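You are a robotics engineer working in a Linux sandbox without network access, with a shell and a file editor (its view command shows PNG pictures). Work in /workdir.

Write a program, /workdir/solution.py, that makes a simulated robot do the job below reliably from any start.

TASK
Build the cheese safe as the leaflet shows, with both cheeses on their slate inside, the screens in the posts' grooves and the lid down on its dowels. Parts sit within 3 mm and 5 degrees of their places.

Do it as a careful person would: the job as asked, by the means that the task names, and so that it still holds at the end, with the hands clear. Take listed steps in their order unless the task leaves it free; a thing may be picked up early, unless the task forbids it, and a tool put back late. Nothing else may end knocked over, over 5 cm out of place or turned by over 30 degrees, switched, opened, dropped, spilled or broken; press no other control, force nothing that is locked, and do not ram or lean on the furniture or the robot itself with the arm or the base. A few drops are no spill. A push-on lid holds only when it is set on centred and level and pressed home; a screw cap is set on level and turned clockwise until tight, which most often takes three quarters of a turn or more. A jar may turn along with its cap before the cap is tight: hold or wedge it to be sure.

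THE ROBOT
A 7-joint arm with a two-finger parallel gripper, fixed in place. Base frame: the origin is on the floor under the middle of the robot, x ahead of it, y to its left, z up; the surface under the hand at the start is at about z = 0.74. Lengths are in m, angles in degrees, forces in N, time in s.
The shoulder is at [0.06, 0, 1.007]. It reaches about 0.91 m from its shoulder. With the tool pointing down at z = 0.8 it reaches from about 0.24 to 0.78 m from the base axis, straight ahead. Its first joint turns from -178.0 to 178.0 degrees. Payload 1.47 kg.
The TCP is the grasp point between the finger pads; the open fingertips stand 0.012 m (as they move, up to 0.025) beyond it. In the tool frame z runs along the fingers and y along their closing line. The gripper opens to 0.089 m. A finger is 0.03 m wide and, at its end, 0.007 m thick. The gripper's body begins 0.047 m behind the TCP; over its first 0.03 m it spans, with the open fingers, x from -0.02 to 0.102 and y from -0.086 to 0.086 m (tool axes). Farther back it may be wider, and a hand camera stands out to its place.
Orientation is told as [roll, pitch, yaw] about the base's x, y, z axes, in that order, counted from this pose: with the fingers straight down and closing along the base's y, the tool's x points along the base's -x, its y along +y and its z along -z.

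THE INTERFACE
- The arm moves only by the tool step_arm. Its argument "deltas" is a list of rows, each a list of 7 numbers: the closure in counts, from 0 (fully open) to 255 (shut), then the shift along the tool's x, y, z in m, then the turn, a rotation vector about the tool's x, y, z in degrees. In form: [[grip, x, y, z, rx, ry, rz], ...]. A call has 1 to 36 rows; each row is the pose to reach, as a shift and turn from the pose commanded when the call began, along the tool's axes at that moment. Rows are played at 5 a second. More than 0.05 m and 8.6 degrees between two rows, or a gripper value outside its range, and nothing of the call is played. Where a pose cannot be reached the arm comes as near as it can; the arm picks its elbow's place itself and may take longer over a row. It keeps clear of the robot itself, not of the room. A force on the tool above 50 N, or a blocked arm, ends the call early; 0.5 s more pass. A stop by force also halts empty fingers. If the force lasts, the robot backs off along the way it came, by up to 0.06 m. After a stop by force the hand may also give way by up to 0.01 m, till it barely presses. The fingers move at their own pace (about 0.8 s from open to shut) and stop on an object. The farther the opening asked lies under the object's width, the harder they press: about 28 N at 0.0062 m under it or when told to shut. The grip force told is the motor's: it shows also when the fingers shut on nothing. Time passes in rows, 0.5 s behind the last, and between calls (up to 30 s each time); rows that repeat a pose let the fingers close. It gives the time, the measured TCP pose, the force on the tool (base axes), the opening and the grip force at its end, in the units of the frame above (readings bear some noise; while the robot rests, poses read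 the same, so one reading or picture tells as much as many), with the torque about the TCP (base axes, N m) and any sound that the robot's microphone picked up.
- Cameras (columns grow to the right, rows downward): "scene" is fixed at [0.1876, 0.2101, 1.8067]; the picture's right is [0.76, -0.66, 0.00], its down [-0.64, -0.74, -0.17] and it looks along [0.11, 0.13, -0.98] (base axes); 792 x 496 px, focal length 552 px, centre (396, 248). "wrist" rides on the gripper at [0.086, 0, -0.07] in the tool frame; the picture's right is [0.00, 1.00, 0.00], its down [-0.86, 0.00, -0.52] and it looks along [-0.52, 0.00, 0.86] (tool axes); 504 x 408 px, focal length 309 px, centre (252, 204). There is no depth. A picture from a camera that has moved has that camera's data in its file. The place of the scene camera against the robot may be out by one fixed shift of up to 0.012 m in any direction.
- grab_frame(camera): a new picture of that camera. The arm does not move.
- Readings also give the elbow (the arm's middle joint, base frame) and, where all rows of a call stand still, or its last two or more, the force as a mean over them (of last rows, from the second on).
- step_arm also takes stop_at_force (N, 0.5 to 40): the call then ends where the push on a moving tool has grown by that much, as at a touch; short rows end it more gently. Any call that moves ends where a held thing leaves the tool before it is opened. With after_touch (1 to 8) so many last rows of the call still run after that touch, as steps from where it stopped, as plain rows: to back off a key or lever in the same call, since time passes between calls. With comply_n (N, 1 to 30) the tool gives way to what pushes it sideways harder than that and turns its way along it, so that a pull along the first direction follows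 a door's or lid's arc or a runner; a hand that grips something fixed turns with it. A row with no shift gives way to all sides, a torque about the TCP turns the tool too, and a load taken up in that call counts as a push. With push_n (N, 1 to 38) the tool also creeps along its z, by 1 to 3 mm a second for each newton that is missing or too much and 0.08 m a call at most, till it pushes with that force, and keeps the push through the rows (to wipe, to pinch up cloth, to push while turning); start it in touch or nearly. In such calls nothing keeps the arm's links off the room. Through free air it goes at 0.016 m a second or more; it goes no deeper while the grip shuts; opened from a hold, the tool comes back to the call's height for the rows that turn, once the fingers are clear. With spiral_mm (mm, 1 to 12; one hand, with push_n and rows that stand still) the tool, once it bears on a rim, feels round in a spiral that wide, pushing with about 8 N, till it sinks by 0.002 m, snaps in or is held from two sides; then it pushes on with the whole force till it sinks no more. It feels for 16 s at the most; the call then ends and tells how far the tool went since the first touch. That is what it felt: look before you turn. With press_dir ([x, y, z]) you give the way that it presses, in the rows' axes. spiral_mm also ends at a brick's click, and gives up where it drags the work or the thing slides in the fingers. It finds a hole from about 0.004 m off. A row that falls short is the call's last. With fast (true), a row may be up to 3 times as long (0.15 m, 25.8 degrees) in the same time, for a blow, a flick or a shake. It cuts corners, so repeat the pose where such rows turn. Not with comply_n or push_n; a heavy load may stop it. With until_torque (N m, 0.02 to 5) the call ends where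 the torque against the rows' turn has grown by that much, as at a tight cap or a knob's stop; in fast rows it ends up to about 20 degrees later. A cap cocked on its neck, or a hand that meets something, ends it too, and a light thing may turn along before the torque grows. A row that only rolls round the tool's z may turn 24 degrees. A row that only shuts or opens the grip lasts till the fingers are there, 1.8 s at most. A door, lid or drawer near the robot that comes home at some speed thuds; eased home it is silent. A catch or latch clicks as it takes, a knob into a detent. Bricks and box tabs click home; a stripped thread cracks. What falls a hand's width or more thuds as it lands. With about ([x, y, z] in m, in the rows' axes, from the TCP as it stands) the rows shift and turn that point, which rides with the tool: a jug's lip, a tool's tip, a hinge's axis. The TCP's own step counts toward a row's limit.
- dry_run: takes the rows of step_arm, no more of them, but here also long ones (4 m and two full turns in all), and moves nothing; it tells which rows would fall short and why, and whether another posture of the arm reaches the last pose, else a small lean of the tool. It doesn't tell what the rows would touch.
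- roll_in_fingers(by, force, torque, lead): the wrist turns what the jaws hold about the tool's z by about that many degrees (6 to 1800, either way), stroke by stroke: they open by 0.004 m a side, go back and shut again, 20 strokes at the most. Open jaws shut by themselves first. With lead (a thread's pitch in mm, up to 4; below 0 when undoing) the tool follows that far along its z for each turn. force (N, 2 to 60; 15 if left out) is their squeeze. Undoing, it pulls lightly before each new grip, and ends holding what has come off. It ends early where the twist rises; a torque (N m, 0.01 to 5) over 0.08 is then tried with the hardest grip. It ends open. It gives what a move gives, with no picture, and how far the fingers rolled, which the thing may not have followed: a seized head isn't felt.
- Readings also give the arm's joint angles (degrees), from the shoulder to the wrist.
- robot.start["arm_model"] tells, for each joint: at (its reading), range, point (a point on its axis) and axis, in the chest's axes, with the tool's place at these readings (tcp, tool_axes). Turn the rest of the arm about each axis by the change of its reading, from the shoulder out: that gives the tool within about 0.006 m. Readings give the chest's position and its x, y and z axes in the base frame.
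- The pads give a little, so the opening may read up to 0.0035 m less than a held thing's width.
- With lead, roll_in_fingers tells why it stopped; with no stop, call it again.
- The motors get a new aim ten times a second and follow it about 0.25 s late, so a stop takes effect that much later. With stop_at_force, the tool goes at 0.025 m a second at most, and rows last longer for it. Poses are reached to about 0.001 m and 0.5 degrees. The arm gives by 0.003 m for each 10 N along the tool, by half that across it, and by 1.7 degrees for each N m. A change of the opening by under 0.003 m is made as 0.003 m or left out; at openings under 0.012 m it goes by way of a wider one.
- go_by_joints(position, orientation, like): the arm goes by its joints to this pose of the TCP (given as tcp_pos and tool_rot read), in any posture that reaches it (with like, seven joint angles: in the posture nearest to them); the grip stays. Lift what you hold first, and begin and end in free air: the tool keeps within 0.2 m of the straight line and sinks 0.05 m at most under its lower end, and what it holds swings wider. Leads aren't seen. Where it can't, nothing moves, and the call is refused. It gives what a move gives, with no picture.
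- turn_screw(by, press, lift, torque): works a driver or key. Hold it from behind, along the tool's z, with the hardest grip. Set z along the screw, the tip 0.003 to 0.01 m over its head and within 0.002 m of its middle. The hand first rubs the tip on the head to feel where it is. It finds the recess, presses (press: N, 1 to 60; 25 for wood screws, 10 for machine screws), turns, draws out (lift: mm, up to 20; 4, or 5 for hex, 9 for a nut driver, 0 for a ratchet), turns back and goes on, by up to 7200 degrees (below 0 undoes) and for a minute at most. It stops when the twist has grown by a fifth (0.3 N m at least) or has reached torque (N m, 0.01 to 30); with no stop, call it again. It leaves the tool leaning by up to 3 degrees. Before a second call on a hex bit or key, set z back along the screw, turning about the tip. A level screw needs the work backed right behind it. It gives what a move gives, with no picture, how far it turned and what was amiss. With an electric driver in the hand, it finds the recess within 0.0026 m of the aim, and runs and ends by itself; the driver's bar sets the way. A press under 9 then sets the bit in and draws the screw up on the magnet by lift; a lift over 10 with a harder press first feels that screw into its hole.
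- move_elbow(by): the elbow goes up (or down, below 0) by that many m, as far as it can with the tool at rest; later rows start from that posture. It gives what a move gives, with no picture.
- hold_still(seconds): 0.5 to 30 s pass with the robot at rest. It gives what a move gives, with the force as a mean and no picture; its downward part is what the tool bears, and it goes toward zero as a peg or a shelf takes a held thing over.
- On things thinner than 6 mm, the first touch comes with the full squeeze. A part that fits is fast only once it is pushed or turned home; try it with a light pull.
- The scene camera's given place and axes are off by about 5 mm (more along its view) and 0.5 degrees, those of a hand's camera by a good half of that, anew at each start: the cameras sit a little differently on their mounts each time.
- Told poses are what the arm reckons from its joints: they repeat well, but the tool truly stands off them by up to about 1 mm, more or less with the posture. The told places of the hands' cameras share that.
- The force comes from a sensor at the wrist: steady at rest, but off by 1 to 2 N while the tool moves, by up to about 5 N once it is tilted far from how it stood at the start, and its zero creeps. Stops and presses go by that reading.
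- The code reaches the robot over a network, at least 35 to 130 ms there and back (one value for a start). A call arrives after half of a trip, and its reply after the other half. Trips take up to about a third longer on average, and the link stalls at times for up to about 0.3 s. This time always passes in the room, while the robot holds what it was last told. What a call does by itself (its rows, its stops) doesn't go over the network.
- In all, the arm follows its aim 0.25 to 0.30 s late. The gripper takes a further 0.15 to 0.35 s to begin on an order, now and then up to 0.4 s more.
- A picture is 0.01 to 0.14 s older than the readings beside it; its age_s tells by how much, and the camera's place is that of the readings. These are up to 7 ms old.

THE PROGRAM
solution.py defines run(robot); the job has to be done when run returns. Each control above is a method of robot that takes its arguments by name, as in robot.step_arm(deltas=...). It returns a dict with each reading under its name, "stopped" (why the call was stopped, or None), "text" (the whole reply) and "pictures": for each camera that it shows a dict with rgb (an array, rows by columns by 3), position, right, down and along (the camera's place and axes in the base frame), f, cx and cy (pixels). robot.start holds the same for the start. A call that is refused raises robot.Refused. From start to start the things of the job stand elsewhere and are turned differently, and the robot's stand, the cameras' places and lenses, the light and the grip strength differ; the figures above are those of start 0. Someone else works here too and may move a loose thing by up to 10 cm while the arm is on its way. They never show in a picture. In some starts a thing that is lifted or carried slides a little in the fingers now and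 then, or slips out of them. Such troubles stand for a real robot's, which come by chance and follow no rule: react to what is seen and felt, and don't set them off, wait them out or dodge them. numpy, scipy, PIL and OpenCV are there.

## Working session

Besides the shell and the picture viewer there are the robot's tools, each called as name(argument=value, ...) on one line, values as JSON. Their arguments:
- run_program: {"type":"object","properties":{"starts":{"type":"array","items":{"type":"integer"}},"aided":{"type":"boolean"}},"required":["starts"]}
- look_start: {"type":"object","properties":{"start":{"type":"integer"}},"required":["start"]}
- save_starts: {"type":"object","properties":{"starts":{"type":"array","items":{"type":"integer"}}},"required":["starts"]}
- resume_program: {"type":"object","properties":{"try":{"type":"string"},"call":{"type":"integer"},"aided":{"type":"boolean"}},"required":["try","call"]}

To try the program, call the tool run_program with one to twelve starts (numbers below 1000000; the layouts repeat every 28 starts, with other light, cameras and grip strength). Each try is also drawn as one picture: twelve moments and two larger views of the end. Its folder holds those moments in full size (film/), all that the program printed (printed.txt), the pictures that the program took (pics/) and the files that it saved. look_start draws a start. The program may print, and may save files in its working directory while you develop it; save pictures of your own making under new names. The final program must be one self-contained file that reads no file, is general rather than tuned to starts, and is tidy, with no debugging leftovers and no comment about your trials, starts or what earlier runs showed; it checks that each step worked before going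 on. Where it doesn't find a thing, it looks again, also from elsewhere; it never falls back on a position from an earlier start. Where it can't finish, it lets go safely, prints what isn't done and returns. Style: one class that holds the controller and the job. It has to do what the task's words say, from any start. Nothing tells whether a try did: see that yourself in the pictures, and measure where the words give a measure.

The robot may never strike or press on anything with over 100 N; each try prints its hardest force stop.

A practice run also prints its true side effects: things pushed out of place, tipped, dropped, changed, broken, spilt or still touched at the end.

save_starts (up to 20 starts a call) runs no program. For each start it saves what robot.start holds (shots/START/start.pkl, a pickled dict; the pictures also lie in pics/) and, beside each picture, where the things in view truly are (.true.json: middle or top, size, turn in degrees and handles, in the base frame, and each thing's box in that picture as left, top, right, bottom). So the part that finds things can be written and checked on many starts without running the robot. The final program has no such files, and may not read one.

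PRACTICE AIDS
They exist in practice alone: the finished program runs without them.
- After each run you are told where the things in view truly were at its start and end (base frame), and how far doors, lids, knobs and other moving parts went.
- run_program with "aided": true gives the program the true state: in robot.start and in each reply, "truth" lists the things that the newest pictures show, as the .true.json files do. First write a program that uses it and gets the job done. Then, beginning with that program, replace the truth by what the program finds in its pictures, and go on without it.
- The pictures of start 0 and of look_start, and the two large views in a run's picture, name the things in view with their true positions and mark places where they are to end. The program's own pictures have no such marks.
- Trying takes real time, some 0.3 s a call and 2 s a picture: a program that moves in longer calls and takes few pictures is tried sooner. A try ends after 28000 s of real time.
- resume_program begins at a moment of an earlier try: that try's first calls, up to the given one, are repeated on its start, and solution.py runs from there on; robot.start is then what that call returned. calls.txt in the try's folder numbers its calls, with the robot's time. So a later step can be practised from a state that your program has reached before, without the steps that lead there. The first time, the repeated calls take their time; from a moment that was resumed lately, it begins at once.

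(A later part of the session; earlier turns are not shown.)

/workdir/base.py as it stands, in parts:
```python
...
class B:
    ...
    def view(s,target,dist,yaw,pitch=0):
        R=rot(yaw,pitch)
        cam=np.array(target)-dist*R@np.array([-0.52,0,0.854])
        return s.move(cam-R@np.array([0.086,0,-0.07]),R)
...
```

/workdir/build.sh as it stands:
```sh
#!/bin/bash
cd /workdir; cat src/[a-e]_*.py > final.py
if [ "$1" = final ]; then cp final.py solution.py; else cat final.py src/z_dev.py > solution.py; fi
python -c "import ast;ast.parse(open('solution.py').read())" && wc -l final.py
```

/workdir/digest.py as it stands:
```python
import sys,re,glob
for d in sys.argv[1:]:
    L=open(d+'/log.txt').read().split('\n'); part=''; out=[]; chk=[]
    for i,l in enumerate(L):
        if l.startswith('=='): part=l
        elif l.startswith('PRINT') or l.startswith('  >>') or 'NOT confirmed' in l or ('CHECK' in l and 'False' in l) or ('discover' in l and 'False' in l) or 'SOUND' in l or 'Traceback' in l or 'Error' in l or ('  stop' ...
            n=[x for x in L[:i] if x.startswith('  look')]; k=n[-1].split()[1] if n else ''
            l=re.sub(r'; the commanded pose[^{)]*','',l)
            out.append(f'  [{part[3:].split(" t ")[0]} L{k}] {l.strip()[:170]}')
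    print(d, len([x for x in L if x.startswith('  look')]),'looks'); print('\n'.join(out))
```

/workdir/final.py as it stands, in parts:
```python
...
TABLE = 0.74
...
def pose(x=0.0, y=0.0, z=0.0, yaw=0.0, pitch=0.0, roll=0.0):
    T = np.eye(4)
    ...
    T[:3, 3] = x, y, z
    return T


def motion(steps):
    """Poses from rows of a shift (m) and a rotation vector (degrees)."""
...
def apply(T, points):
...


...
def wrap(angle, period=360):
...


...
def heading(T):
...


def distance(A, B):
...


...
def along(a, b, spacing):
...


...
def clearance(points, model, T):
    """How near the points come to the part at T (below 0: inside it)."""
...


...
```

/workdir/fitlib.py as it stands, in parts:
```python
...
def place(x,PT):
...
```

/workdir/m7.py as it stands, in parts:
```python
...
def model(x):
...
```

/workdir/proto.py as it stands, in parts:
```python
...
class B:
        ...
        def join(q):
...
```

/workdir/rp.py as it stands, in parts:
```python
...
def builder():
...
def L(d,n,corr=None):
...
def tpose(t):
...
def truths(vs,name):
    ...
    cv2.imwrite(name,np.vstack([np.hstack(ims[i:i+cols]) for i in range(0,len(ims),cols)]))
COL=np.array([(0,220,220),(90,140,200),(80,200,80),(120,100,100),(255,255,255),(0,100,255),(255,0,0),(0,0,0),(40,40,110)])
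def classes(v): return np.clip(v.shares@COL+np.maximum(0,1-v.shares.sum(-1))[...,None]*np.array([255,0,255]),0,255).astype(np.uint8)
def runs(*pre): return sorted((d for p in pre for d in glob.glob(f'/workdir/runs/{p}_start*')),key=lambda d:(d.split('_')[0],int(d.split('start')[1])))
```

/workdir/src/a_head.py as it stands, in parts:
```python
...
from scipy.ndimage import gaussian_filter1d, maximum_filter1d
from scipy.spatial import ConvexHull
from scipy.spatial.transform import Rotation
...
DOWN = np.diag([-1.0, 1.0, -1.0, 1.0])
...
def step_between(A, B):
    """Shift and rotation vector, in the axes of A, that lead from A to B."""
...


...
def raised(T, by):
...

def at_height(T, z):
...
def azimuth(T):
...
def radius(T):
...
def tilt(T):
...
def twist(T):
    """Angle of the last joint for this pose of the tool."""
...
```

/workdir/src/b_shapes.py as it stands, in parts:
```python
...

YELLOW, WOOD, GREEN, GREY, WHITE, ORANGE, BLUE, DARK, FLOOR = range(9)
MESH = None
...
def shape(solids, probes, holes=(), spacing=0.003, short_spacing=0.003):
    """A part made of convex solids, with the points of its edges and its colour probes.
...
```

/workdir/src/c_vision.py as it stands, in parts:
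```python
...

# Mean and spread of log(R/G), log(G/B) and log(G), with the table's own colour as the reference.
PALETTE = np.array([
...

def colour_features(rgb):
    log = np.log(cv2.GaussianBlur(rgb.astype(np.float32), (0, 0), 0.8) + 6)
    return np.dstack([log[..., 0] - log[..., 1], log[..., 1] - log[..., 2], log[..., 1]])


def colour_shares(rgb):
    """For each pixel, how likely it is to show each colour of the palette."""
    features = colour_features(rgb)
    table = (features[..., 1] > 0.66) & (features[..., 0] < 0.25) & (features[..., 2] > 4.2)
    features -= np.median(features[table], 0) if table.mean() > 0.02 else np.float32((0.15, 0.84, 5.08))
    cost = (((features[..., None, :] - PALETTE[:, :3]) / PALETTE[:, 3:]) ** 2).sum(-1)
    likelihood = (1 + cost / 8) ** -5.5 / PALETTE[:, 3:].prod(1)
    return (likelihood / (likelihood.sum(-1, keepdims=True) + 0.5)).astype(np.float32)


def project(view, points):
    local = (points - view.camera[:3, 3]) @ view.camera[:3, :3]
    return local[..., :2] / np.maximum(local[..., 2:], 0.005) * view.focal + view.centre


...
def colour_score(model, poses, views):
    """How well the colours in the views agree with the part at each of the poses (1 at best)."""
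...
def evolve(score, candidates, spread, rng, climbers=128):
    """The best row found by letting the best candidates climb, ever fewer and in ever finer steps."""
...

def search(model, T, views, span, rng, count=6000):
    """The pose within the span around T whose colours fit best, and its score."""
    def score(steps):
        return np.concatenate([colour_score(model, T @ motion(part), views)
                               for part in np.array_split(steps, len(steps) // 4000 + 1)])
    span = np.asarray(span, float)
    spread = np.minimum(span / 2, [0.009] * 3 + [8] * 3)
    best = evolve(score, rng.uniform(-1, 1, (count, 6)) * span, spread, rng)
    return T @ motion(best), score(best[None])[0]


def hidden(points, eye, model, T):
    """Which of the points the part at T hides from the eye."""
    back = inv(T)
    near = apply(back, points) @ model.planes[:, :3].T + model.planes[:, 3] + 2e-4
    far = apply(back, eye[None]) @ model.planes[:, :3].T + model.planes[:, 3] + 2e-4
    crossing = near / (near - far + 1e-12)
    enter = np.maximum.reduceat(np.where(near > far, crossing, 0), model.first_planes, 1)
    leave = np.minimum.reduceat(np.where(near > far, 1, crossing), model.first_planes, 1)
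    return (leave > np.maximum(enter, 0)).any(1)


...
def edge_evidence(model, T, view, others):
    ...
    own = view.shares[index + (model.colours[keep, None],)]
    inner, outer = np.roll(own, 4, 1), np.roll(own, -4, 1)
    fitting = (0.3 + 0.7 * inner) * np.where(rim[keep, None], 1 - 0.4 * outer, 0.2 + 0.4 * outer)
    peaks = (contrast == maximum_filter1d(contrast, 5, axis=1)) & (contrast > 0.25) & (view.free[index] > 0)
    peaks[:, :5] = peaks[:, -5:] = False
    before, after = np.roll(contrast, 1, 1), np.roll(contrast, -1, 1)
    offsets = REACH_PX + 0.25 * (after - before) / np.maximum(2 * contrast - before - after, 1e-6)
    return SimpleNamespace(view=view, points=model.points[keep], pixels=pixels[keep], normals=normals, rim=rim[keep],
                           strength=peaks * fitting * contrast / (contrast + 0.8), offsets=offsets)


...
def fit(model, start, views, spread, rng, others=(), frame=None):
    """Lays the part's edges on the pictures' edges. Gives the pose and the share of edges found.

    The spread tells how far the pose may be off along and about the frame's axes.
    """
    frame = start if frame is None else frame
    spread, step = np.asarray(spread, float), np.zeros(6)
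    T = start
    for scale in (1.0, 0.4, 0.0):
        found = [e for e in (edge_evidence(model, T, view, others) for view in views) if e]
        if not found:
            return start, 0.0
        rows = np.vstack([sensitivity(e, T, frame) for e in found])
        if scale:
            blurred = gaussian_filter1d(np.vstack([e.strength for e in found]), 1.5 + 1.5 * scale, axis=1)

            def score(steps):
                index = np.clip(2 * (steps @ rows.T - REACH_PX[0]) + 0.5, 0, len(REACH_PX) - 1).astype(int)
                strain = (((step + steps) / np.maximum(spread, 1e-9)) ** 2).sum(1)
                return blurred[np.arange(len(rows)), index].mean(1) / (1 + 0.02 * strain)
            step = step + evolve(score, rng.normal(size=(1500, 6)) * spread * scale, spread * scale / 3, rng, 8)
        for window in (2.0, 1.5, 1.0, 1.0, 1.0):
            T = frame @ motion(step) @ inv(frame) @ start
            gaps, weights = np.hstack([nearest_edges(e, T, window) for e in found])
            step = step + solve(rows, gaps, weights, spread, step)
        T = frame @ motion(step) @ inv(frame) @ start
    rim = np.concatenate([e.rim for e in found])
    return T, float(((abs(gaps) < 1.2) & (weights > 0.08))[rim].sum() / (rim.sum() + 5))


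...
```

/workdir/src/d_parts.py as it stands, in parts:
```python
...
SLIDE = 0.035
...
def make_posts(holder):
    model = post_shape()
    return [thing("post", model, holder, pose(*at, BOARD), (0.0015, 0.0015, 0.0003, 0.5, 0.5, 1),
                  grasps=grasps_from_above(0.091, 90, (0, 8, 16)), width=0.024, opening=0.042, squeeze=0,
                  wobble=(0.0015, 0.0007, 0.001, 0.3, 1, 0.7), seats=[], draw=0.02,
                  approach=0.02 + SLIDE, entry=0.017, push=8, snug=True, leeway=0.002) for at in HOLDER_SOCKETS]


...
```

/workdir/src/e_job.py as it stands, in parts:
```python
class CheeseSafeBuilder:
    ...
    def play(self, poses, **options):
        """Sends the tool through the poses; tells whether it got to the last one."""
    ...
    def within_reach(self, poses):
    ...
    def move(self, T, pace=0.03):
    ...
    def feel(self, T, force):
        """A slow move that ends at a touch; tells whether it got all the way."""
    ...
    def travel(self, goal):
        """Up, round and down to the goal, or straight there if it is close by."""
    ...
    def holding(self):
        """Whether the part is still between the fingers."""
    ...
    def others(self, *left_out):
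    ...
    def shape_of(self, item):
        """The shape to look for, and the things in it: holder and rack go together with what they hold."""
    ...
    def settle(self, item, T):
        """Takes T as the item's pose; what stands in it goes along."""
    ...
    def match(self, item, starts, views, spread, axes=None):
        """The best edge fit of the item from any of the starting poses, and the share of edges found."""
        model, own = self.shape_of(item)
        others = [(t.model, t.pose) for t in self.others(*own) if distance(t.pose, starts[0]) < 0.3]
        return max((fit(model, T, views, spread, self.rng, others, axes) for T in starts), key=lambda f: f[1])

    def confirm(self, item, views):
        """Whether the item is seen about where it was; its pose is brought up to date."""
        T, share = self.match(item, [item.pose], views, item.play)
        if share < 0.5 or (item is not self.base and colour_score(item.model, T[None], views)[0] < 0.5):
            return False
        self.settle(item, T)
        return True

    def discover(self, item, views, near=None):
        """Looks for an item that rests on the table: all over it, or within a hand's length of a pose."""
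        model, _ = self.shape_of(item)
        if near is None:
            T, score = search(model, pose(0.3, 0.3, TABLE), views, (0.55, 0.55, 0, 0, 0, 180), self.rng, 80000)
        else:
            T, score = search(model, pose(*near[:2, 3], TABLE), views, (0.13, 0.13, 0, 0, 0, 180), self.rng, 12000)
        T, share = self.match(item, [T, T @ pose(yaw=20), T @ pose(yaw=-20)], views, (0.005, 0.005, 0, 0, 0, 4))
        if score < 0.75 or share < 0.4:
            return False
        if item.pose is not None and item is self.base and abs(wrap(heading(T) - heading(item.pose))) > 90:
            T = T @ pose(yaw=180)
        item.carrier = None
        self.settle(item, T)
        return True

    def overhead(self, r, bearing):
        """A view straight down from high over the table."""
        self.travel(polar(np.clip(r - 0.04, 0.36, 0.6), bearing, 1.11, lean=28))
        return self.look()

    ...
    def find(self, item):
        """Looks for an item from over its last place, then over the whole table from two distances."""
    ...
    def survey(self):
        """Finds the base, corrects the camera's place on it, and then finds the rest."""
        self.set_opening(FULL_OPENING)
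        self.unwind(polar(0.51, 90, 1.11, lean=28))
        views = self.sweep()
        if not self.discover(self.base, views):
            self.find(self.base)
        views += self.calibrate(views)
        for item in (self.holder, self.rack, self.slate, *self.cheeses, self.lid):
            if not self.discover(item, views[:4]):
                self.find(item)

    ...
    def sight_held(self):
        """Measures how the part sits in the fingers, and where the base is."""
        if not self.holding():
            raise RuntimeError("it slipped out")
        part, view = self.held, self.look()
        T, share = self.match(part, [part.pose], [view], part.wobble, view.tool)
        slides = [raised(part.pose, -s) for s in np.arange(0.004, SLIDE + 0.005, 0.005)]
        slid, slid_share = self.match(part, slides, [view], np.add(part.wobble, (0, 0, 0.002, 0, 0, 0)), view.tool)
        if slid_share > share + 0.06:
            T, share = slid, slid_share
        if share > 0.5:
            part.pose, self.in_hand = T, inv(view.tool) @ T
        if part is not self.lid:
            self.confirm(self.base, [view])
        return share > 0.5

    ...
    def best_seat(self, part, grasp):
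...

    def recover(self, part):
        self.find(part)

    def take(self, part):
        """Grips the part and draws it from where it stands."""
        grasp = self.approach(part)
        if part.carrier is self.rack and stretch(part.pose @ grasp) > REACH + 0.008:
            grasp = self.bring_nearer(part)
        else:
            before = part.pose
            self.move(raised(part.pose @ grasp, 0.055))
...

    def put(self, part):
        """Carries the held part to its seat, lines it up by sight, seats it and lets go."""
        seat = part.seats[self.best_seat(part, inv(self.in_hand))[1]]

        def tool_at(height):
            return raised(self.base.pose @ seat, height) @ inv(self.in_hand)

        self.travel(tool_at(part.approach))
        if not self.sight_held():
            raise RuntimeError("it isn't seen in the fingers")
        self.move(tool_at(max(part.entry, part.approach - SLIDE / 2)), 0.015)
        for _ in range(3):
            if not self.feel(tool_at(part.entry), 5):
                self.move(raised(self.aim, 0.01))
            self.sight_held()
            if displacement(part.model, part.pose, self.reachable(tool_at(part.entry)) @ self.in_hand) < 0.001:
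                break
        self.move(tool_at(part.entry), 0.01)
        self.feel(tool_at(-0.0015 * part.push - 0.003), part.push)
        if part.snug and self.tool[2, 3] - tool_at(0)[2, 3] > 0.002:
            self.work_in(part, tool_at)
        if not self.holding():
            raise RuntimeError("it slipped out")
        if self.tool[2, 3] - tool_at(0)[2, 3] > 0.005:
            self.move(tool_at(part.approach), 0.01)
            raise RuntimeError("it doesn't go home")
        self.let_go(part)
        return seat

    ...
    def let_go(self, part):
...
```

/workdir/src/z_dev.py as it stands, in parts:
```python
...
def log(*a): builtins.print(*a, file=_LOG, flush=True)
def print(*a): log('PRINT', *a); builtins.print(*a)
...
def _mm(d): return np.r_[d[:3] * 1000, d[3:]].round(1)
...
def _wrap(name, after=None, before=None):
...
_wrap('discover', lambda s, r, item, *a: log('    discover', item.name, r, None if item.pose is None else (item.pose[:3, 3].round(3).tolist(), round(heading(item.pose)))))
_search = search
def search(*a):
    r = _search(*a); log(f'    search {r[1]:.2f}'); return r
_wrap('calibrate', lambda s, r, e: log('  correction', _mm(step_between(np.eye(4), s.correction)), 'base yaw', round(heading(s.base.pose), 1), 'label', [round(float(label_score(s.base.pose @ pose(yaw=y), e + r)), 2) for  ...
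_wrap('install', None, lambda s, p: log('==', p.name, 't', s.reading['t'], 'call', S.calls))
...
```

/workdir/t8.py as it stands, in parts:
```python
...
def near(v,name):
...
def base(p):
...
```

```bash
cd /workdir && python - <<'EOF'
p='src/c_vision.py'; s=open(p).read()
a=s.index("# Mean and spread");b=s.index("def colour_features")
s=s[:a]+'''# Shades of each colour: its weight, its mean log(R/G), log(G/B) and log(G) against the table's
# own colour, and the lower triangle of the matrix that scales a difference to standard deviations.
PALETTE = np.array([
    (YELLOW, 0.95, 0.00, -0.01, 0.01, 52, -3.9, 13.5, 6.8, 2.0, 5.7),
    (YELLOW, 0.05, 0.07, -0.10, -0.63, 22, 0.0, 7.0, 1.5, 1.5, 4.0),
    (WOOD, 0.88, 0.06, -0.49, -0.09, 47, -10.9, 17.5, 6.5, 3.8, 5.0),
    (WOOD, 0.12, 0.15, -0.35, -0.95, 21, -6.1, 7.1, 1.2, 0.6, 2.3),
    (GREEN, 0.90, -0.30, -0.67, -0.16, 28, -2.6, 20.0, 0.7, 4.4, 4.6),
    (GREEN, 0.10, -0.24, -0.59, -0.77, 19, -7.3, 12.6, 0.4, -1.2, 2.7),
    (GREY, 1.00, -0.16, -0.86, -0.78, 35, -1.1, 25.0, 1.5, 1.6, 3.8),
    (WHITE, 1.00, -0.11, -0.74, 0.22, 46, -1.7, 23.0, 4.7, 4.7, 5.0),
    (ORANGE, 0.85, 0.30, -0.22, -0.29, 28, -15.6, 15.1, 6.4, 2.6, 4.0),
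    (ORANGE, 0.05, 0.35, -0.26, -1.09, 18, -5.8, 10.3, 0.6, 0.2, 3.2),
    (ORANGE, 0.10, 0.12, -0.38, 0.28, 28, -15.6, 15.1, 6.4, 2.6, 6.0),
    (DARK, 1.00, 0.00, -0.70, -1.80, 6.7, 0.0, 4.0, 0.0, 0.0, 3.3),
    (FLOOR, 1.00, 0.15, -0.61, -0.87, 18, -5.8, 10.7, 1.6, -0.4, 3.6)], np.float32)


'''+s[b:]
a=s.index("    cost = (((features");b=s.index("def project")
s=s[:a]+'''    likelihood = np.zeros(rgb.shape[:2] + (FLOOR + 1,), np.float32)
    for shade in PALETTE:
        scale = np.zeros((3, 3), np.float32)
        scale[np.tril_indices(3)] = shade[5:]
        cost = (((features - shade[2:5]) @ scale) ** 2).sum(-1)
        likelihood[..., int(shade[0])] += shade[1] * np.linalg.det(scale) * (1 + cost / 8) ** -5.5
    return likelihood / (likelihood.sum(-1, keepdims=True) + 0.5)


'''+s[b:]
a=s.index("def search(");b=s.index("def hidden")
s=s[:a]+'''def search(model, T, views, span, rng, count, taken=()):
    """Yields poses within the span around T whose colours fit: the best first, and none on a taken place."""
    def score(steps):
        poses = T @ motion(steps)
        values = np.concatenate([colour_score(model, part, views) for part in np.array_split(poses, len(poses) // 4000 + 1)])
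        for other, where in taken:
            values *= (abs(apply(inv(where), poses[:, :3, 3])[:, :2]) > other.corners.max(0)[:2] + 0.01).any(1)
        return values
    span = np.asarray(span, float)
    spread = np.minimum(span / 2, [0.009] * 3 + [8] * 3)
    candidates = rng.uniform(-1, 1, (count, 6)) * span
    for _ in range(3):
        best = evolve(score, candidates, spread, rng)
        if score(best[None]) < 0.55:
            return
        yield T @ motion(best)
        candidates = candidates[norm(candidates[:, :3] - best[:3], axis=1) > 0.04]


'''+s[b:]
s=s.replace('''                           strength=peaks * fitting * contrast / (contrast + 0.8), offsets=offsets)''','''                           strength=peaks * fitting * contrast / (contrast + 0.8), offsets=offsets,
                           slack=np.maximum(1.2, 0.0005 * view.focal / norm(points[keep] - eye, axis=1)))''')
s=s.replace('''    rim = np.concatenate([e.rim for e in found])
    return T, float(((abs(gaps) < 1.2) & (weights > 0.08))[rim].sum() / (rim.sum() + 5))''','''    rim, slack = np.concatenate([e.rim for e in found]), np.concatenate([e.slack for e in found])
    return T, float(((abs(gaps) < slack) & (weights > 0.08 / slack))[rim].sum() / (rim.sum() + 5))''')
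open(p,'w').write(s)
p='src/b_shapes.py'; s=open(p).read()
s=s.replace("YELLOW, WOOD, GREEN, GREY, WHITE, ORANGE, BLUE, DARK, FLOOR = range(9)","YELLOW, WOOD, GREEN, GREY, WHITE, ORANGE, DARK, FLOOR = range(8)")
open(p,'w').write(s)
p='src/e_job.py'; s=open(p).read()
a=s.index("        model, _ = self.shape_of(item)\n        if near");b=s.index("    def overhead")
s=s[:a]+'''        model, own = self.shape_of(item)
        taken = [(t.model, t.pose) for t in self.others(*own) if t.carrier is None]
        centre, span, count = ((0.3, 0.3), 0.6, 80000) if near is None else (near[:2, 3], 0.13, 12000)
        for guess in search(model, pose(*centre, TABLE), views, (span, span, 0, 0, 0, 180), self.rng, count, taken):
            T, share = self.match(item, [guess @ pose(yaw=yaw) for yaw in (0, 20, -20)], views, (0.005, 0.005, 0, 0, 0, 4))
            if share > 0.5:
                if item.pose is not None and item is self.base and abs(wrap(heading(T) - heading(item.pose))) > 90:
                    T = T @ pose(yaw=180)
                item.carrier = None
                self.settle(item, T)
                return True
        return False

'''+s[b:]
s=s.replace("for item in (self.holder, self.rack, self.slate, *self.cheeses, self.lid):","for item in (self.lid, self.rack, self.slate, self.holder, *self.cheeses):")
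open(p,'w').write(s)
s=open('rp.py').read().replace("(255,0,0),(0,0,0)","(0,0,0)");open('rp.py','w').write(s)
EOF
cat > u5.py <<'EOF'
from rp import *
import rp
K=CheeseSafeBuilder;_m=K.match
def m(s,*a):
    r=_m(s,*a);s.qs.append(round(r[1],2));return r
K.match=m
for d in runs(*sys.argv[1:]):
    t0=time.time();vs=[L(d,n) for n in (1,2,3,4)];al=vs+[L(d,n) for n in range(5,min(count(d),14))]; b=builder(); row=[]
    for it in (b.base,b.lid,b.rack,b.slate,b.holder,*b.cheeses):
        t=truths(al,it.name);b.qs=[]
        ok=b.discover(it,vs)
        m,_=b.shape_of(it)
        row.append(f"{it.name[-6:]} "+(f"c{colour_score(m,it.pose[None],vs)[0]:.2f} " if ok else 'NONE ')+f"q{b.qs}"+(f" e{distance(it.pose,tpose(t[0]))*1000:.0f}" if ok and t else ''))
    print(d[-7:],' | '.join(row),round(time.time()-t0),flush=True)
EOF
python u5.py 014 015
```

```text
_start0 base c1.00 q[0.94] e1 | lid c1.02 q[0.87] e1 | n rack c0.94 q[0.89] e1 | slate c0.95 q[0.97] e1 | holder c0.94 q[0.88] e1 | cheese c1.00 q[0.94] e1 | cheese c1.02 q[0.83] e1 16
_start1 base c1.01 q[0.96] e0 | lid c1.02 q[0.87] e1 | n rack c0.90 q[0.88] e0 | slate c1.02 q[0.97] e0 | holder c0.91 q[0.87] e0 | cheese c1.01 q[0.95] e1 | cheese c1.00 q[0.83] e1 16
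_start2 base c1.01 q[0.86] e0 | lid c0.86 q[0.82] e0 | n rack c1.00 q[0.87] e0 | slate c1.02 q[0.96] e1 | holder c0.92 q[0.84] e0 | cheese c1.02 q[0.91] e1 | cheese c1.02 q[0.83] e0 15
_start3 base c0.99 q[0.94] e0 | lid c1.02 q[0.94] e0 | n rack c0.96 q[0.9] e1 | slate c1.00 q[0.92] e1 | holder c0.91 q[0.82] e0 | cheese c1.02 q[0.96] e1 | cheese c1.00 q[0.69] e1 15
_start4 base c1.00 q[0.93] e0 | lid c1.02 q[0.93] e1 | n rack c0.94 q[0.89] e1 | slate c1.00 q[0.98] e1 | holder c0.89 q[0.82] e0 | cheese c1.02 q[0.95] e0 | cheese c1.00 q[0.72] e0 15
_start5 base c0.99 q[0.4, 0.89] e0 | lid c1.02 q[0.94] e0 | n rack c0.95 q[0.86] e0 | slate c1.02 q[0.98] e0 | holder c0.95 q[0.85] e0 | cheese c1.01 q[0.93] e1 | cheese c1.02 q[0.77] e1 17
_start6 base c1.00 q[0.93] e1 | lid c1.01 q[0.93] e1 | n rack c0.98 q[0.9] e1 | slate c1.01 q[0.94] e2 | holder c0.90 q[0.84] e1 | cheese c1.02 q[0.88] e1 | cheese c1.00 q[0.84] e2 15
_start7 base c1.00 q[0.88] e1 | lid c1.02 q[0.85] e1 | n rack c0.85 q[0.87] e1 | slate c1.01 q[0.96] e1 | holder c0.93 q[0.88] e1 | cheese c0.97 q[0.94] e1 | cheese c1.02 q[0.78] e1 14
_start8 base c0.97 q[0.9] e1 | lid c1.00 q[0.92] e1 | n rack c0.97 q[0.85] e0 | slate c1.01 q[0.95] e0 | holder c0.94 q[0.84] e1 | cheese c0.99 q[0.93] e1 | cheese NONE q[0.06, 0.13, 0.0] 18
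_start9 base c0.98 q[0.86] e1 | lid c1.01 q[0.82] e2 | n rack c0.95 q[0.85] e1 | slate c0.98 q[0.83] e1 | holder c0.94 q[0.79] e1 | cheese c1.00 q[0.92] e2 | cheese c0.93 q[0.71] e1 15
start10 base c0.97 q[0.93] e0 | lid c1.02 q[0.92] e1 | n rack c0.99 q[0.84] e1 | slate c1.02 q[0.95] e0 | holder c0.94 q[0.81] e1 | cheese c0.98 q[0.9] e1 | cheese c0.99 q[0.68] e1 16
```

```bash
cd /workdir && python - <<'EOF'
p='src/a_head.py'; s=open(p).read()
s=s.replace("from scipy.spatial import ConvexHull","from scipy.spatial import ConvexHull, KDTree")
open(p,'w').write(s)
p='src/e_job.py'; s=open(p).read()
a=s.index("        for guess in search(");b=s.index("    def overhead")
s=s[:a]+'''        T, share = None, 0.5
        for guess in search(model, pose(*centre, TABLE), views, (span, span, 0, 0, 0, 180), self.rng, count, taken):
            starts = [guess @ pose(yaw=yaw) for yaw in (0, 20, -20, 90)]
            T, share = max((T, share), self.match(item, starts, views, (0.005, 0.005, 0, 0, 0, 4)), key=lambda f: f[1])
            if share > 0.65:
                break
        if T is None:
            return False
        if item.pose is not None and item is self.base and abs(wrap(heading(T) - heading(item.pose))) > 90:
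            T = T @ pose(yaw=180)
        item.carrier = None
        self.settle(item, T)
        return True

'''+s[b:]
a=s.index("    def put(self, part):");b=s.index("        for _ in range(3):\n            if not self.feel(tool_at(part.entry)")
s=s[:a]+'''    def route(self, start, end):
        """Places, 1 cm apart, along a short bent line that keeps away from everything but the two boards."""
        standing = self.others(self.held, self.base, self.holder)
        tree = KDTree(np.vstack([apply(t.pose, t.model.points)[:, :2] for t in standing]))

        def corners(bends):
            return np.stack(np.broadcast_arrays(start, bends[..., :2], bends[..., 2:], end), -2)

        def score(bends):
            legs = np.diff(corners(bends), axis=1)
            places = corners(bends)[:, :3, None] + legs[:, :, None] * np.linspace(0, 1, 16)[:, None]
            crowding = np.maximum(0, 0.045 - tree.query(places, distance_upper_bound=0.05)[0]).mean(-1)
            return -(norm(legs, axis=2) * (1 + 2000 * crowding)).sum(1)

        straight = np.r_[(2 * start + end) / 3, (start + 2 * end) / 3]
        tries = straight + self.rng.normal(size=(400, 4)) * self.rng.uniform(0, 0.3, (400, 1)) * norm(end - start)
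        bent = corners(evolve(score, tries, np.full(4, 0.05 * norm(end - start)), self.rng, 16))
        return np.vstack([along(a, b, 0.01) for a, b in zip(bent, bent[1:])] + [end])

    def carry_low(self, goal):
        """Takes a post to the goal just above the boards, so that it has nowhere to fall from.

        Its foot is looked at before it moves off, once past its socket, and before the base's edge.
        """
        post = self.held
        for leg in range(8):
            if not self.sight_held():
                raise RuntimeError("it isn't seen in the fingers")
            places = self.route(post.pose[:2, 3], goal[:2, 3])
            end = goal @ inv(self.in_hand)
            turn = azimuth(end) - azimuth(self.aim) - twist(end) + twist(self.aim)
            poses = [pose(*xy, goal[2, 3], heading(goal) - turn * left)
                     for xy, left in zip(places, np.linspace(1, 0, len(places)))]
            by_base = [clearance(at_height(T, TABLE)[None, :3, 3], self.base.model, self.base.pose) < 0.025 for T in poses]
            count = 4 if leg == 0 else by_base.index(True) if by_base.index(True) > 3 else len(poses)
            if self.play(self.within_reach([T @ inv(self.in_hand) for T in poses[:count]]), stop_at_force=3):
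                if count >= len(poses):
                    return
        raise RuntimeError("its way is blocked")

    def put(self, part):
        """Carries the held part to its seat, lines it up by sight, seats it and lets go."""
        seat = part.seats[self.best_seat(part, inv(self.in_hand))[1]]

        def tool_at(height):
            return raised(self.base.pose @ seat, height) @ inv(self.in_hand)

        if part.name == "post" and tilt(self.aim) < 3:
            self.carry_low(raised(self.base.pose @ seat, part.entry + 0.001))
        else:
            self.travel(tool_at(part.approach))
            if not self.sight_held():
                raise RuntimeError("it isn't seen in the fingers")
            self.move(tool_at(max(part.entry, part.approach - SLIDE / 2)), 0.015)
'''+s[b:]
s=s.replace('''    def recover(self, part):
        self.find(part)
''','''    def recover(self, part):
        if part.place is None:
            return self.find(part)
        views = [self.overhead(radius(part.pose), azimuth(part.pose) + a) for a in (-8, 8)]
        carrier = self.holder if part.name == "post" else self.rack
        self.confirm(carrier, views)
        part.pose, part.carrier = carrier.pose @ part.place, carrier
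        if not self.confirm(part, views):
            raise LookupError("fallen")
''')
s=s.replace('''                if not self.holding():
                    self.let_go(part)
        raise''','''                if not self.holding():
                    self.let_go(part)
                    if part.carrier is None:
                        self.recover(part)
        raise''')
open(p,'w').write(s)
p='src/d_parts.py'; s=open(p).read()
s=s.replace("seats=[], draw=0.02,\n                  approach=0.02 + SLIDE","seats=[], draw=0.018,\n                  approach=0.02 + SLIDE")
open(p,'w').write(s)
p='src/z_dev.py'; s=open(p).read()
a=s.index("_search = search");b=s.index("_wrap('calibrate'")
s=s[:a]+"_wrap('sight_held', lambda s, r: s.held and log('    HELD', s.held.name, r, _mm(step_between(DOWN, s.in_hand))[:3], 'tilt', round(tilt(s.in_hand), 1), 'foot z', round(s.held.pose[2, 3] - TABLE, 4), 'T', s.reading['wrist_torque']))\n"+s[b:]
open(p,'w').write(s)
EOF
./build.sh
```

```text
1139 final.py
```

run_program(starts=[7,8,10,4,9], aided=true)

```text
start 7: the program ran to its end; ended at 475 s after 271 calls; force stops 0; side effects: none; picture: runs/016_start7/film.png
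truly, at the start (base frame, m): cheese safe base middle [0.367, 0.481, 0.75], turned 5.0 degrees; grooved post middle [-0.01, 0.614, 0.818], turned -46.0 degrees; grooved post middle [0.03, 0.572, 0.818], turned -46.0 degrees; grooved post middle [0.07, 0.53, 0.818], turned -46.0 degrees; grooved post middle [0.11, 0.488, 0.818], turned -46.0 degrees; short screen middle [0.109, 0.677, 0.805], turned -51.0 degrees; short screen middle [0.141, 0.702, 0.805], turned -51.0 degrees; long screen middle [0.172, 0.727, 0.805], turned -51.0 degrees; long screen middle [0.203, 0.752, 0.805], turned -51.0 degrees; cheese slate middle [0.427, 0.216, 0.775], turned -43.0 degrees; round cheese middle [0.408, 0.107, 0.755], turned 138.0 degrees; square cheese middle [0.504, 0.055, 0.753], turned -42.0 degrees; cheese safe lid middle [0.632, 0.267, 0.762], turned -136.0 degrees
truly, at the end (base frame, m): cheese safe base middle [0.367, 0.481, 0.75], turned 5.0 degrees; grooved post middle [0.287, 0.409, 0.818], turned 5.0 degrees; grooved post middle [0.457, 0.423, 0.818], turned -175.0 degrees; grooved post middle [0.277, 0.539, 0.818], turned -85.0 degrees; grooved post middle [0.446, 0.553, 0.818], turned -85.0 degrees; cheese safe lid middle [0.367, 0.482, 0.897], turned -175.0 degrees; cheese safe leaflet middle [0.666, 0.581, 0.873], turned -46.0 degrees; screen holder middle [0.169, 0.725, 0.754], turned -51.0 degrees; post holder middle [0.05, 0.551, 0.75], turned -46.0 degrees
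round cheese: the arm was stopped (stopped in row 8: the held thing left the tool; the commanded pose is now the measured one); trying again
The cheese safe is built.

start 8: the program ran to its end; ended at 307 s after 173 calls; force stops 0; side effects: none; picture: runs/016_start8/film.png
truly, at the start (base frame, m): cheese safe base middle [0.482, 0.165, 0.75], turned -93.0 degrees; grooved post middle [0.305, 0.534, 0.818], turned -86.0 degrees; grooved post middle [0.309, 0.476, 0.818], turned -86.0 degrees; grooved post middle [0.312, 0.418, 0.818], turned -86.0 degrees; grooved post middle [0.316, 0.36, 0.818], turned -86.0 degrees; short screen middle [0.435, 0.492, 0.805], turned -93.0 degrees; short screen middle [0.475, 0.49, 0.805], turned -93.0 degrees; long screen middle [0.515, 0.488, 0.805], turned -93.0 degrees; long screen middle [0.555, 0.486, 0.805], turned -93.0 degrees; cheese slate middle [0.392, -0.046, 0.775], turned -165.0 degrees; round cheese middle [0.453, -0.167, 0.755], turned 28.0 degrees; square cheese middle [0.442, -0.253, 0.753], turned -101.0 degrees; cheese safe lid middle [0.615, -0.128, 0.762], turned 9.0 degrees; post holder middle [0.311, 0.447, 0.75], turned -86.0 degrees; screen holder middle [0.495, 0.489, 0.754], turned -93.0 degrees; cheese safe leaflet middle [0.791, 0.295, 0.873], turned -83.0 degrees
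truly, at the end (base frame, m): cheese safe base middle [0.482, 0.166, 0.75], turned -93.0 degrees; grooved post middle [0.412, 0.084, 0.818], turned -93.0 degrees; grooved post middle [0.421, 0.254, 0.818], turned 177.0 degrees; grooved post middle [0.542, 0.077, 0.818], turned -93.0 degrees; grooved post middle [0.551, 0.247, 0.818], turned 177.0 degrees; short screen middle [0.435, 0.492, 0.805], turned -93.0 degrees; short screen middle [0.475, 0.49, 0.805], turned -93.0 degrees; long screen middle [0.515, 0.488, 0.805], turned -93.0 degrees; long screen middle [0.555, 0.486, 0.805], turned -93.0 degrees; cheese slate middle [0.482, 0.168, 0.795], turned -93.0 degrees; round cheese middle [0.484, 0.204, 0.781], turned 98.0 degrees; square cheese middle [0.48, 0.129, 0.779], turned -4.0 degrees; cheese safe lid middle [0.615, -0.128, 0.762], turned 9.0 degrees; screen holder middle [0.495, 0.489, 0.754], turned -93.0 degrees; post holder middle [0.311, 0.447, 0.75], turned -86.0 degrees; cheese safe leaflet middle [0.791, 0.295, 0.873], turned -83.0 degrees
short screen: the arm was stopped (out of reach); trying again
Stopped: the arm was stopped (out of reach).
The hand may not be clear: the arm was stopped (out of reach).
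Not in place: short screen, short screen, long screen, long screen, lid

start 10: the program ran to its end; ended at 472 s after 257 calls; force stops 0; side effects: none; picture: runs/016_start10/film.png
truly, at the start (base frame, m): cheese safe base middle [0.385, 0.32, 0.75], turned 128.0 degrees; grooved post middle [0.081, 0.595, 0.818], turned -45.0 degrees; grooved post middle [0.123, 0.554, 0.818], turned -45.0 degrees; grooved post middle [0.164, 0.513, 0.818], turned -45.0 degrees; grooved post middle [0.205, 0.472, 0.818], turned -45.0 degrees; short screen middle [0.308, 0.564, 0.805], turned -40.0 degrees; short screen middle [0.333, 0.595, 0.805], turned -40.0 degrees; long screen middle [0.359, 0.626, 0.805], turned -40.0 degrees; long screen middle [0.385, 0.656, 0.805], turned -40.0 degrees; cheese slate middle [0.417, 0.098, 0.775], turned -59.0 degrees; round cheese middle [0.365, 0.016, 0.755], turned 131.0 degrees; square cheese middle [0.457, -0.06, 0.753], turned -107.0 degrees; cheese safe lid middle [0.639, 0.101, 0.762], turned -136.0 degrees; cheese safe leaflet middle [0.688, 0.524, 0.873], turned -55.0 degrees; screen holder middle [0.346, 0.61, 0.754], turned -40.0 degrees
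truly, at the end (base frame, m): cheese safe base middle [0.384, 0.32, 0.75], turned 127.0 degrees; grooved post middle [0.384, 0.212, 0.818], turned -53.0 degrees; grooved post middle [0.281, 0.348, 0.818], turned -52.0 degrees; grooved post middle [0.487, 0.291, 0.818], turned -52.0 degrees; grooved post middle [0.384, 0.427, 0.818], turned -143.0 degrees; short screen middle [0.333, 0.388, 0.817], turned -143.0 degrees; cheese safe lid middle [0.385, 0.32, 0.897], turned -52.0 degrees; screen holder middle [0.351, 0.616, 0.754], turned -40.0 degrees; cheese safe leaflet middle [0.688, 0.524, 0.873], turned -55.0 degrees; post holder middle [0.144, 0.534, 0.75], turned -45.0 degrees
round cheese: the arm was stopped (stopped in row 15: the held thing left the tool; the commanded pose is now the measured one); trying again
The cheese safe is built.

start 4: the program ran to its end; ended at 468 s after 267 calls; force stops 0; side effects: none; picture: runs/016_start4/film.png
truly, at the start (base frame, m): cheese safe base middle [0.409, 0.398, 0.75], turned 145.0 degrees; grooved post middle [0.089, 0.619, 0.818], turned -40.0 degrees; grooved post middle [0.134, 0.582, 0.818], turned -40.0 degrees; grooved post middle [0.178, 0.545, 0.818], turned -40.0 degrees; grooved post middle [0.223, 0.508, 0.818], turned -40.0 degrees; short screen middle [0.256, 0.616, 0.805], turned -60.0 degrees; short screen middle [0.291, 0.636, 0.805], turned -60.0 degrees; long screen middle [0.326, 0.656, 0.805], turned -60.0 degrees; long screen middle [0.36, 0.676, 0.805], turned -60.0 degrees; cheese slate middle [0.417, 0.131, 0.775], turned -63.0 degrees; round cheese middle [0.323, 0.227, 0.755], turned 0.0 degrees; square cheese middle [0.516, -0.043, 0.753], turned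 -148.0 degrees; cheese safe lid middle [0.613, 0.206, 0.762], turned -51.0 degrees; post holder middle [0.156, 0.564, 0.75], turned -40.0 degrees; screen holder middle [0.308, 0.646, 0.754], turned -60.0 degrees
truly, at the end (base frame, m): cheese safe base middle [0.408, 0.398, 0.75], turned 145.0 degrees; grooved post middle [0.301, 0.393, 0.818], turned -35.0 degrees; grooved post middle [0.441, 0.296, 0.818], turned -37.0 degrees; grooved post middle [0.376, 0.5, 0.818], turned -35.0 degrees; grooved post middle [0.515, 0.403, 0.818], turned -35.0 degrees; cheese safe lid middle [0.408, 0.397, 0.897], turned -35.0 degrees; cheese safe leaflet middle [0.677, 0.505, 0.873], turned -59.0 degrees; screen holder middle [0.308, 0.646, 0.754], turned -60.0 degrees; post holder middle [0.156, 0.564, 0.75], turned -40.0 degrees
lid: it has moved; trying again
The cheese safe is built.

start 9: the program ran to its end; ended at 636 s after 384 calls; force stops 0; side effects: none; picture: runs/016_start9/film.png
truly, at the start (base frame, m): cheese safe base middle [0.345, 0.394, 0.75], turned -60.0 degrees; grooved post middle [0.025, 0.624, 0.818], turned -42.0 degrees; grooved post middle [0.068, 0.585, 0.818], turned -42.0 degrees; grooved post middle [0.111, 0.546, 0.818], turned -42.0 degrees; grooved post middle [0.154, 0.507, 0.818], turned -42.0 degrees; short screen middle [0.216, 0.627, 0.805], turned -43.0 degrees; short screen middle [0.243, 0.657, 0.805], turned -43.0 degrees; long screen middle [0.27, 0.686, 0.805], turned -43.0 degrees; long screen middle [0.297, 0.715, 0.805], turned -43.0 degrees; cheese slate middle [0.421, 0.141, 0.775], turned 98.0 degrees; round cheese middle [0.451, -0.014, 0.755], turned -127.0 degrees; square cheese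 middle [0.534, 0.011, 0.753], turned -65.0 degrees; cheese safe lid middle [0.585, 0.224, 0.762], turned -54.0 degrees
truly, at the end (base frame, m): cheese safe base middle [0.345, 0.394, 0.75], turned -60.0 degrees; grooved post middle [0.332, 0.288, 0.818], turned -60.0 degrees; grooved post middle [0.246, 0.435, 0.818], turned -59.0 degrees; grooved post middle [0.445, 0.354, 0.818], turned -60.0 degrees; grooved post middle [0.358, 0.501, 0.818], turned -150.0 degrees; cheese safe lid middle [0.345, 0.394, 0.897], turned -60.0 degrees; cheese safe leaflet middle [0.683, 0.497, 0.873], turned -64.0 degrees; screen holder middle [0.26, 0.675, 0.754], turned -43.0 degrees; post holder middle [0.089, 0.565, 0.75], turned -42.0 degrees
slate: the arm was stopped (stopped in row 6: the held thing left the tool; the commanded pose is now the measured one); trying again
round cheese: the fingers met something; trying again
square cheese: it doesn't stay in view; trying again
lid: it has moved; trying again
lid: it has moved; trying again
lid: it has moved; trying again
The cheese safe is built.
```

```bash
cd /workdir && python digest.py $(ls -dv runs/016_*)
```

```text
runs/016_start4 81 looks
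  [ L4] discover base False None
  [ L4] >> find base
  [post L28] NOT confirmed base [0.45]
  [post L29] NOT confirmed base [0.46]
  [post L35] NOT confirmed base [0.45]
  [post L36] NOT confirmed base [0.45]
  [lid L75] NOT confirmed lid [0.76]
  [lid L75] PRINT lid: it has moved; trying again
  [lid L75] >> recover lid
  [lid L75] >> find lid
  [lid L81] NOT confirmed base [0.5]
  [lid L81] PRINT The cheese safe is built.
runs/016_start7 78 looks
  [post L29] NOT confirmed base [0.45]
  [post L30] NOT confirmed base [0.45]
  [round cheese L40] stop stopped in row 8: the held thing left the tool{} short [ 284.3 -232.1   74.1    0.3   -0.2   59.2] F [-0.6, 0.1, 0.0] open 0.0416 t 230.6 call 125
  [round cheese L40] PRINT round cheese: the arm was stopped (stopped in row 8: the held thing left the tool); trying again
  [round cheese L40] >> recover round cheese
  [round cheese L40] >> find round cheese
  [short screen L54] >> work_in short screen
  [short screen L55] stop None {'push_n': 16, 'spiral_mm': 3, 'press_dir': [-0.003490651415223732, -0.003490630148980776, 0.9999878153526974]} short [-1.2 -0.7 -0.6 -0.3 -0.2  0.6] F [-0.6, -
  [short screen L59] >> work_in short screen
  [long screen L66] >> bring_nearer long screen
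  [lid L78] NOT confirmed base [0.3]
  [lid L78] PRINT The cheese safe is built.
runs/016_start8 57 looks
  [ L7] discover square cheese False None
  [ L7] >> find square cheese
  [post L20] NOT confirmed base [0.45]
  [post L33] NOT confirmed base [0.45]
  [post L34] NOT confirmed base [0.45]
  [post L37] >> work_in post
  [short screen L57] stop None {} short [ 61.  -31.4  19.8  -0.    0.1  -0.1] F [-0.2, -0.1, -0.2] open 0.0221 t 304.0 call 170
  [short screen L57] PRINT short screen: the arm was stopped (out of reach); trying again
  [short screen L57] stop None {} short [  0.6  -0.4 -61.9   0.1   0.1   0.1] F [-0.5, 0.1, -0.2] open 0.0221 t 305.6 call 172
  [short screen L57] PRINT Stopped: the arm was stopped (out of reach).
  [short screen L57] stop None {} short [  1.   -1.6 -71.8  -0.   -0.1  -0.5] F [-0.6, 0.2, -0.4] open 0.0221 t 306.5 call 173
  [short screen L57] PRINT The hand may not be clear: the arm was stopped (out of reach).
  [short screen L57] PRINT Not in place: short screen, short screen, long screen, long screen, lid
runs/016_start9 126 looks
  [post L15] NOT confirmed base [0.47]
  [post L22] NOT confirmed base [0.45]
  [post L23] NOT confirmed base [0.46]
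  [post L28] NOT confirmed base [0.45]
  [post L29] NOT confirmed base [0.45]
  [slate L34] stop stopped in row 6: the held thing left the tool{} short [ -38.2 -260.8   -9.    -0.    -0.3  -22.2] F [-0.6, -0.1, 0.3] open 0.0 t 201.1 call 104
  [slate L34] PRINT slate: the arm was stopped (stopped in row 6: the held thing left the tool); trying again
  [slate L34] >> recover slate
  [slate L34] >> find slate
  [slate L42] CHECK slate False [ 0.5 -2.8  0.   0.   0.   0.8]
  [round cheese L47] PRINT round cheese: the fingers met something; trying again
  [round cheese L47] >> recover round cheese
  [round cheese L47] >> find round cheese
  [square cheese L56] NOT confirmed square cheese [0.85]
  [square cheese L56] >> recover square cheese
  [square cheese L56] >> find square cheese
  [square cheese L58] NOT confirmed square cheese [0.83]
  [square cheese L58] >> recover square cheese
  [square cheese L58] >> find square cheese
  [square cheese L60] NOT confirmed square cheese [0.84]
  [square cheese L60] >> recover square cheese
  [square cheese L60] >> find square cheese
  [square cheese L62] NOT confirmed square cheese [0.85]
  [square cheese L62] >> recover square cheese
  [square cheese L62] >> find square cheese
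  [square cheese L64] NOT confirmed square cheese [0.85]
  [square cheese L64] >> recover square cheese
  [square cheese L64] >> find square cheese
  [square cheese L66] NOT confirmed square cheese [0.83]
  [square cheese L66] >> recover square cheese
  [square cheese L66] >> find square cheese
  [square cheese L68] NOT confirmed square cheese [0.83]
  [square cheese L68] >> recover square cheese
  [square cheese L68] >> find square cheese
  [square cheese L70] NOT confirmed square cheese [0.83]
  [square cheese L70] >> recover square cheese
  [square cheese L70] >> find square cheese
  [square cheese L71] PRINT square cheese: it doesn't stay in view; trying again
  [square cheese L71] >> recover square cheese
  [square cheese L71] >> find square cheese
  [square cheese L73] NOT confirmed square cheese [0.84]
  [square cheese L73] >> recover square cheese
  [square cheese L73] >> find square cheese
  [square cheese L75] NOT confirmed square cheese [0.83]
  [square cheese L75] >> recover square cheese
  [square cheese L75] >> find square cheese
  [square cheese L77] NOT confirmed square cheese [0.83]
  [square cheese L77] >> recover square cheese
  [square cheese L77] >> find square cheese
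  [square cheese L79] NOT confirmed square cheese [0.82]
  [square cheese L79] >> recover square cheese
  [square cheese L79] >> find square cheese
  [square cheese L81] NOT confirmed square cheese [0.82]
  [square cheese L81] >> recover square cheese
  [square cheese L81] >> find square cheese
  [short screen L96] >> work_in short screen
  [long screen L103] >> bring_nearer long screen
  [lid L109] NOT confirmed lid [0.92]
  [lid L109] >> recover lid
  [lid L109] >> find lid
  [lid L112] NOT confirmed lid [0.75]
  [lid L112] PRINT lid: it has moved; trying again
  [lid L112] >> recover lid
  [lid L112] >> find lid
  [lid L115] NOT confirmed lid [0.75]
  [lid L115] PRINT lid: it has moved; trying again
  [lid L115] >> recover lid
  [lid L115] >> find lid
  [lid L118] NOT confirmed lid [0.76]
  [lid L118] PRINT lid: it has moved; trying again
  [lid L118] >> recover lid
  [lid L118] >> find lid
  [lid L126] NOT confirmed base [0.5]
  [lid L126] PRINT The cheese safe is built.
runs/016_start10 73 looks
  [post L21] NOT confirmed base [0.45]
  [post L22] NOT confirmed base [0.45]
  [post L27] NOT confirmed base [0.45]
  [post L28] NOT confirmed base [0.45]
  [round cheese L38] stop stopped in row 15: the held thing left the tool{} short [110.9   2.2  74.    0.1   0.  -30.8] F [-0.1, 0.4, 0.1] open 0.0416 t 236.6 call 119
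  [round cheese L38] PRINT round cheese: the arm was stopped (stopped in row 15: the held thing left the tool); trying again
  [round cheese L38] >> recover round cheese
  [round cheese L38] >> find round cheese
  [long screen L65] >> bring_nearer long screen
  [lid L73] NOT confirmed base [0.34]
  [lid L73] PRINT The cheese safe is built.
```

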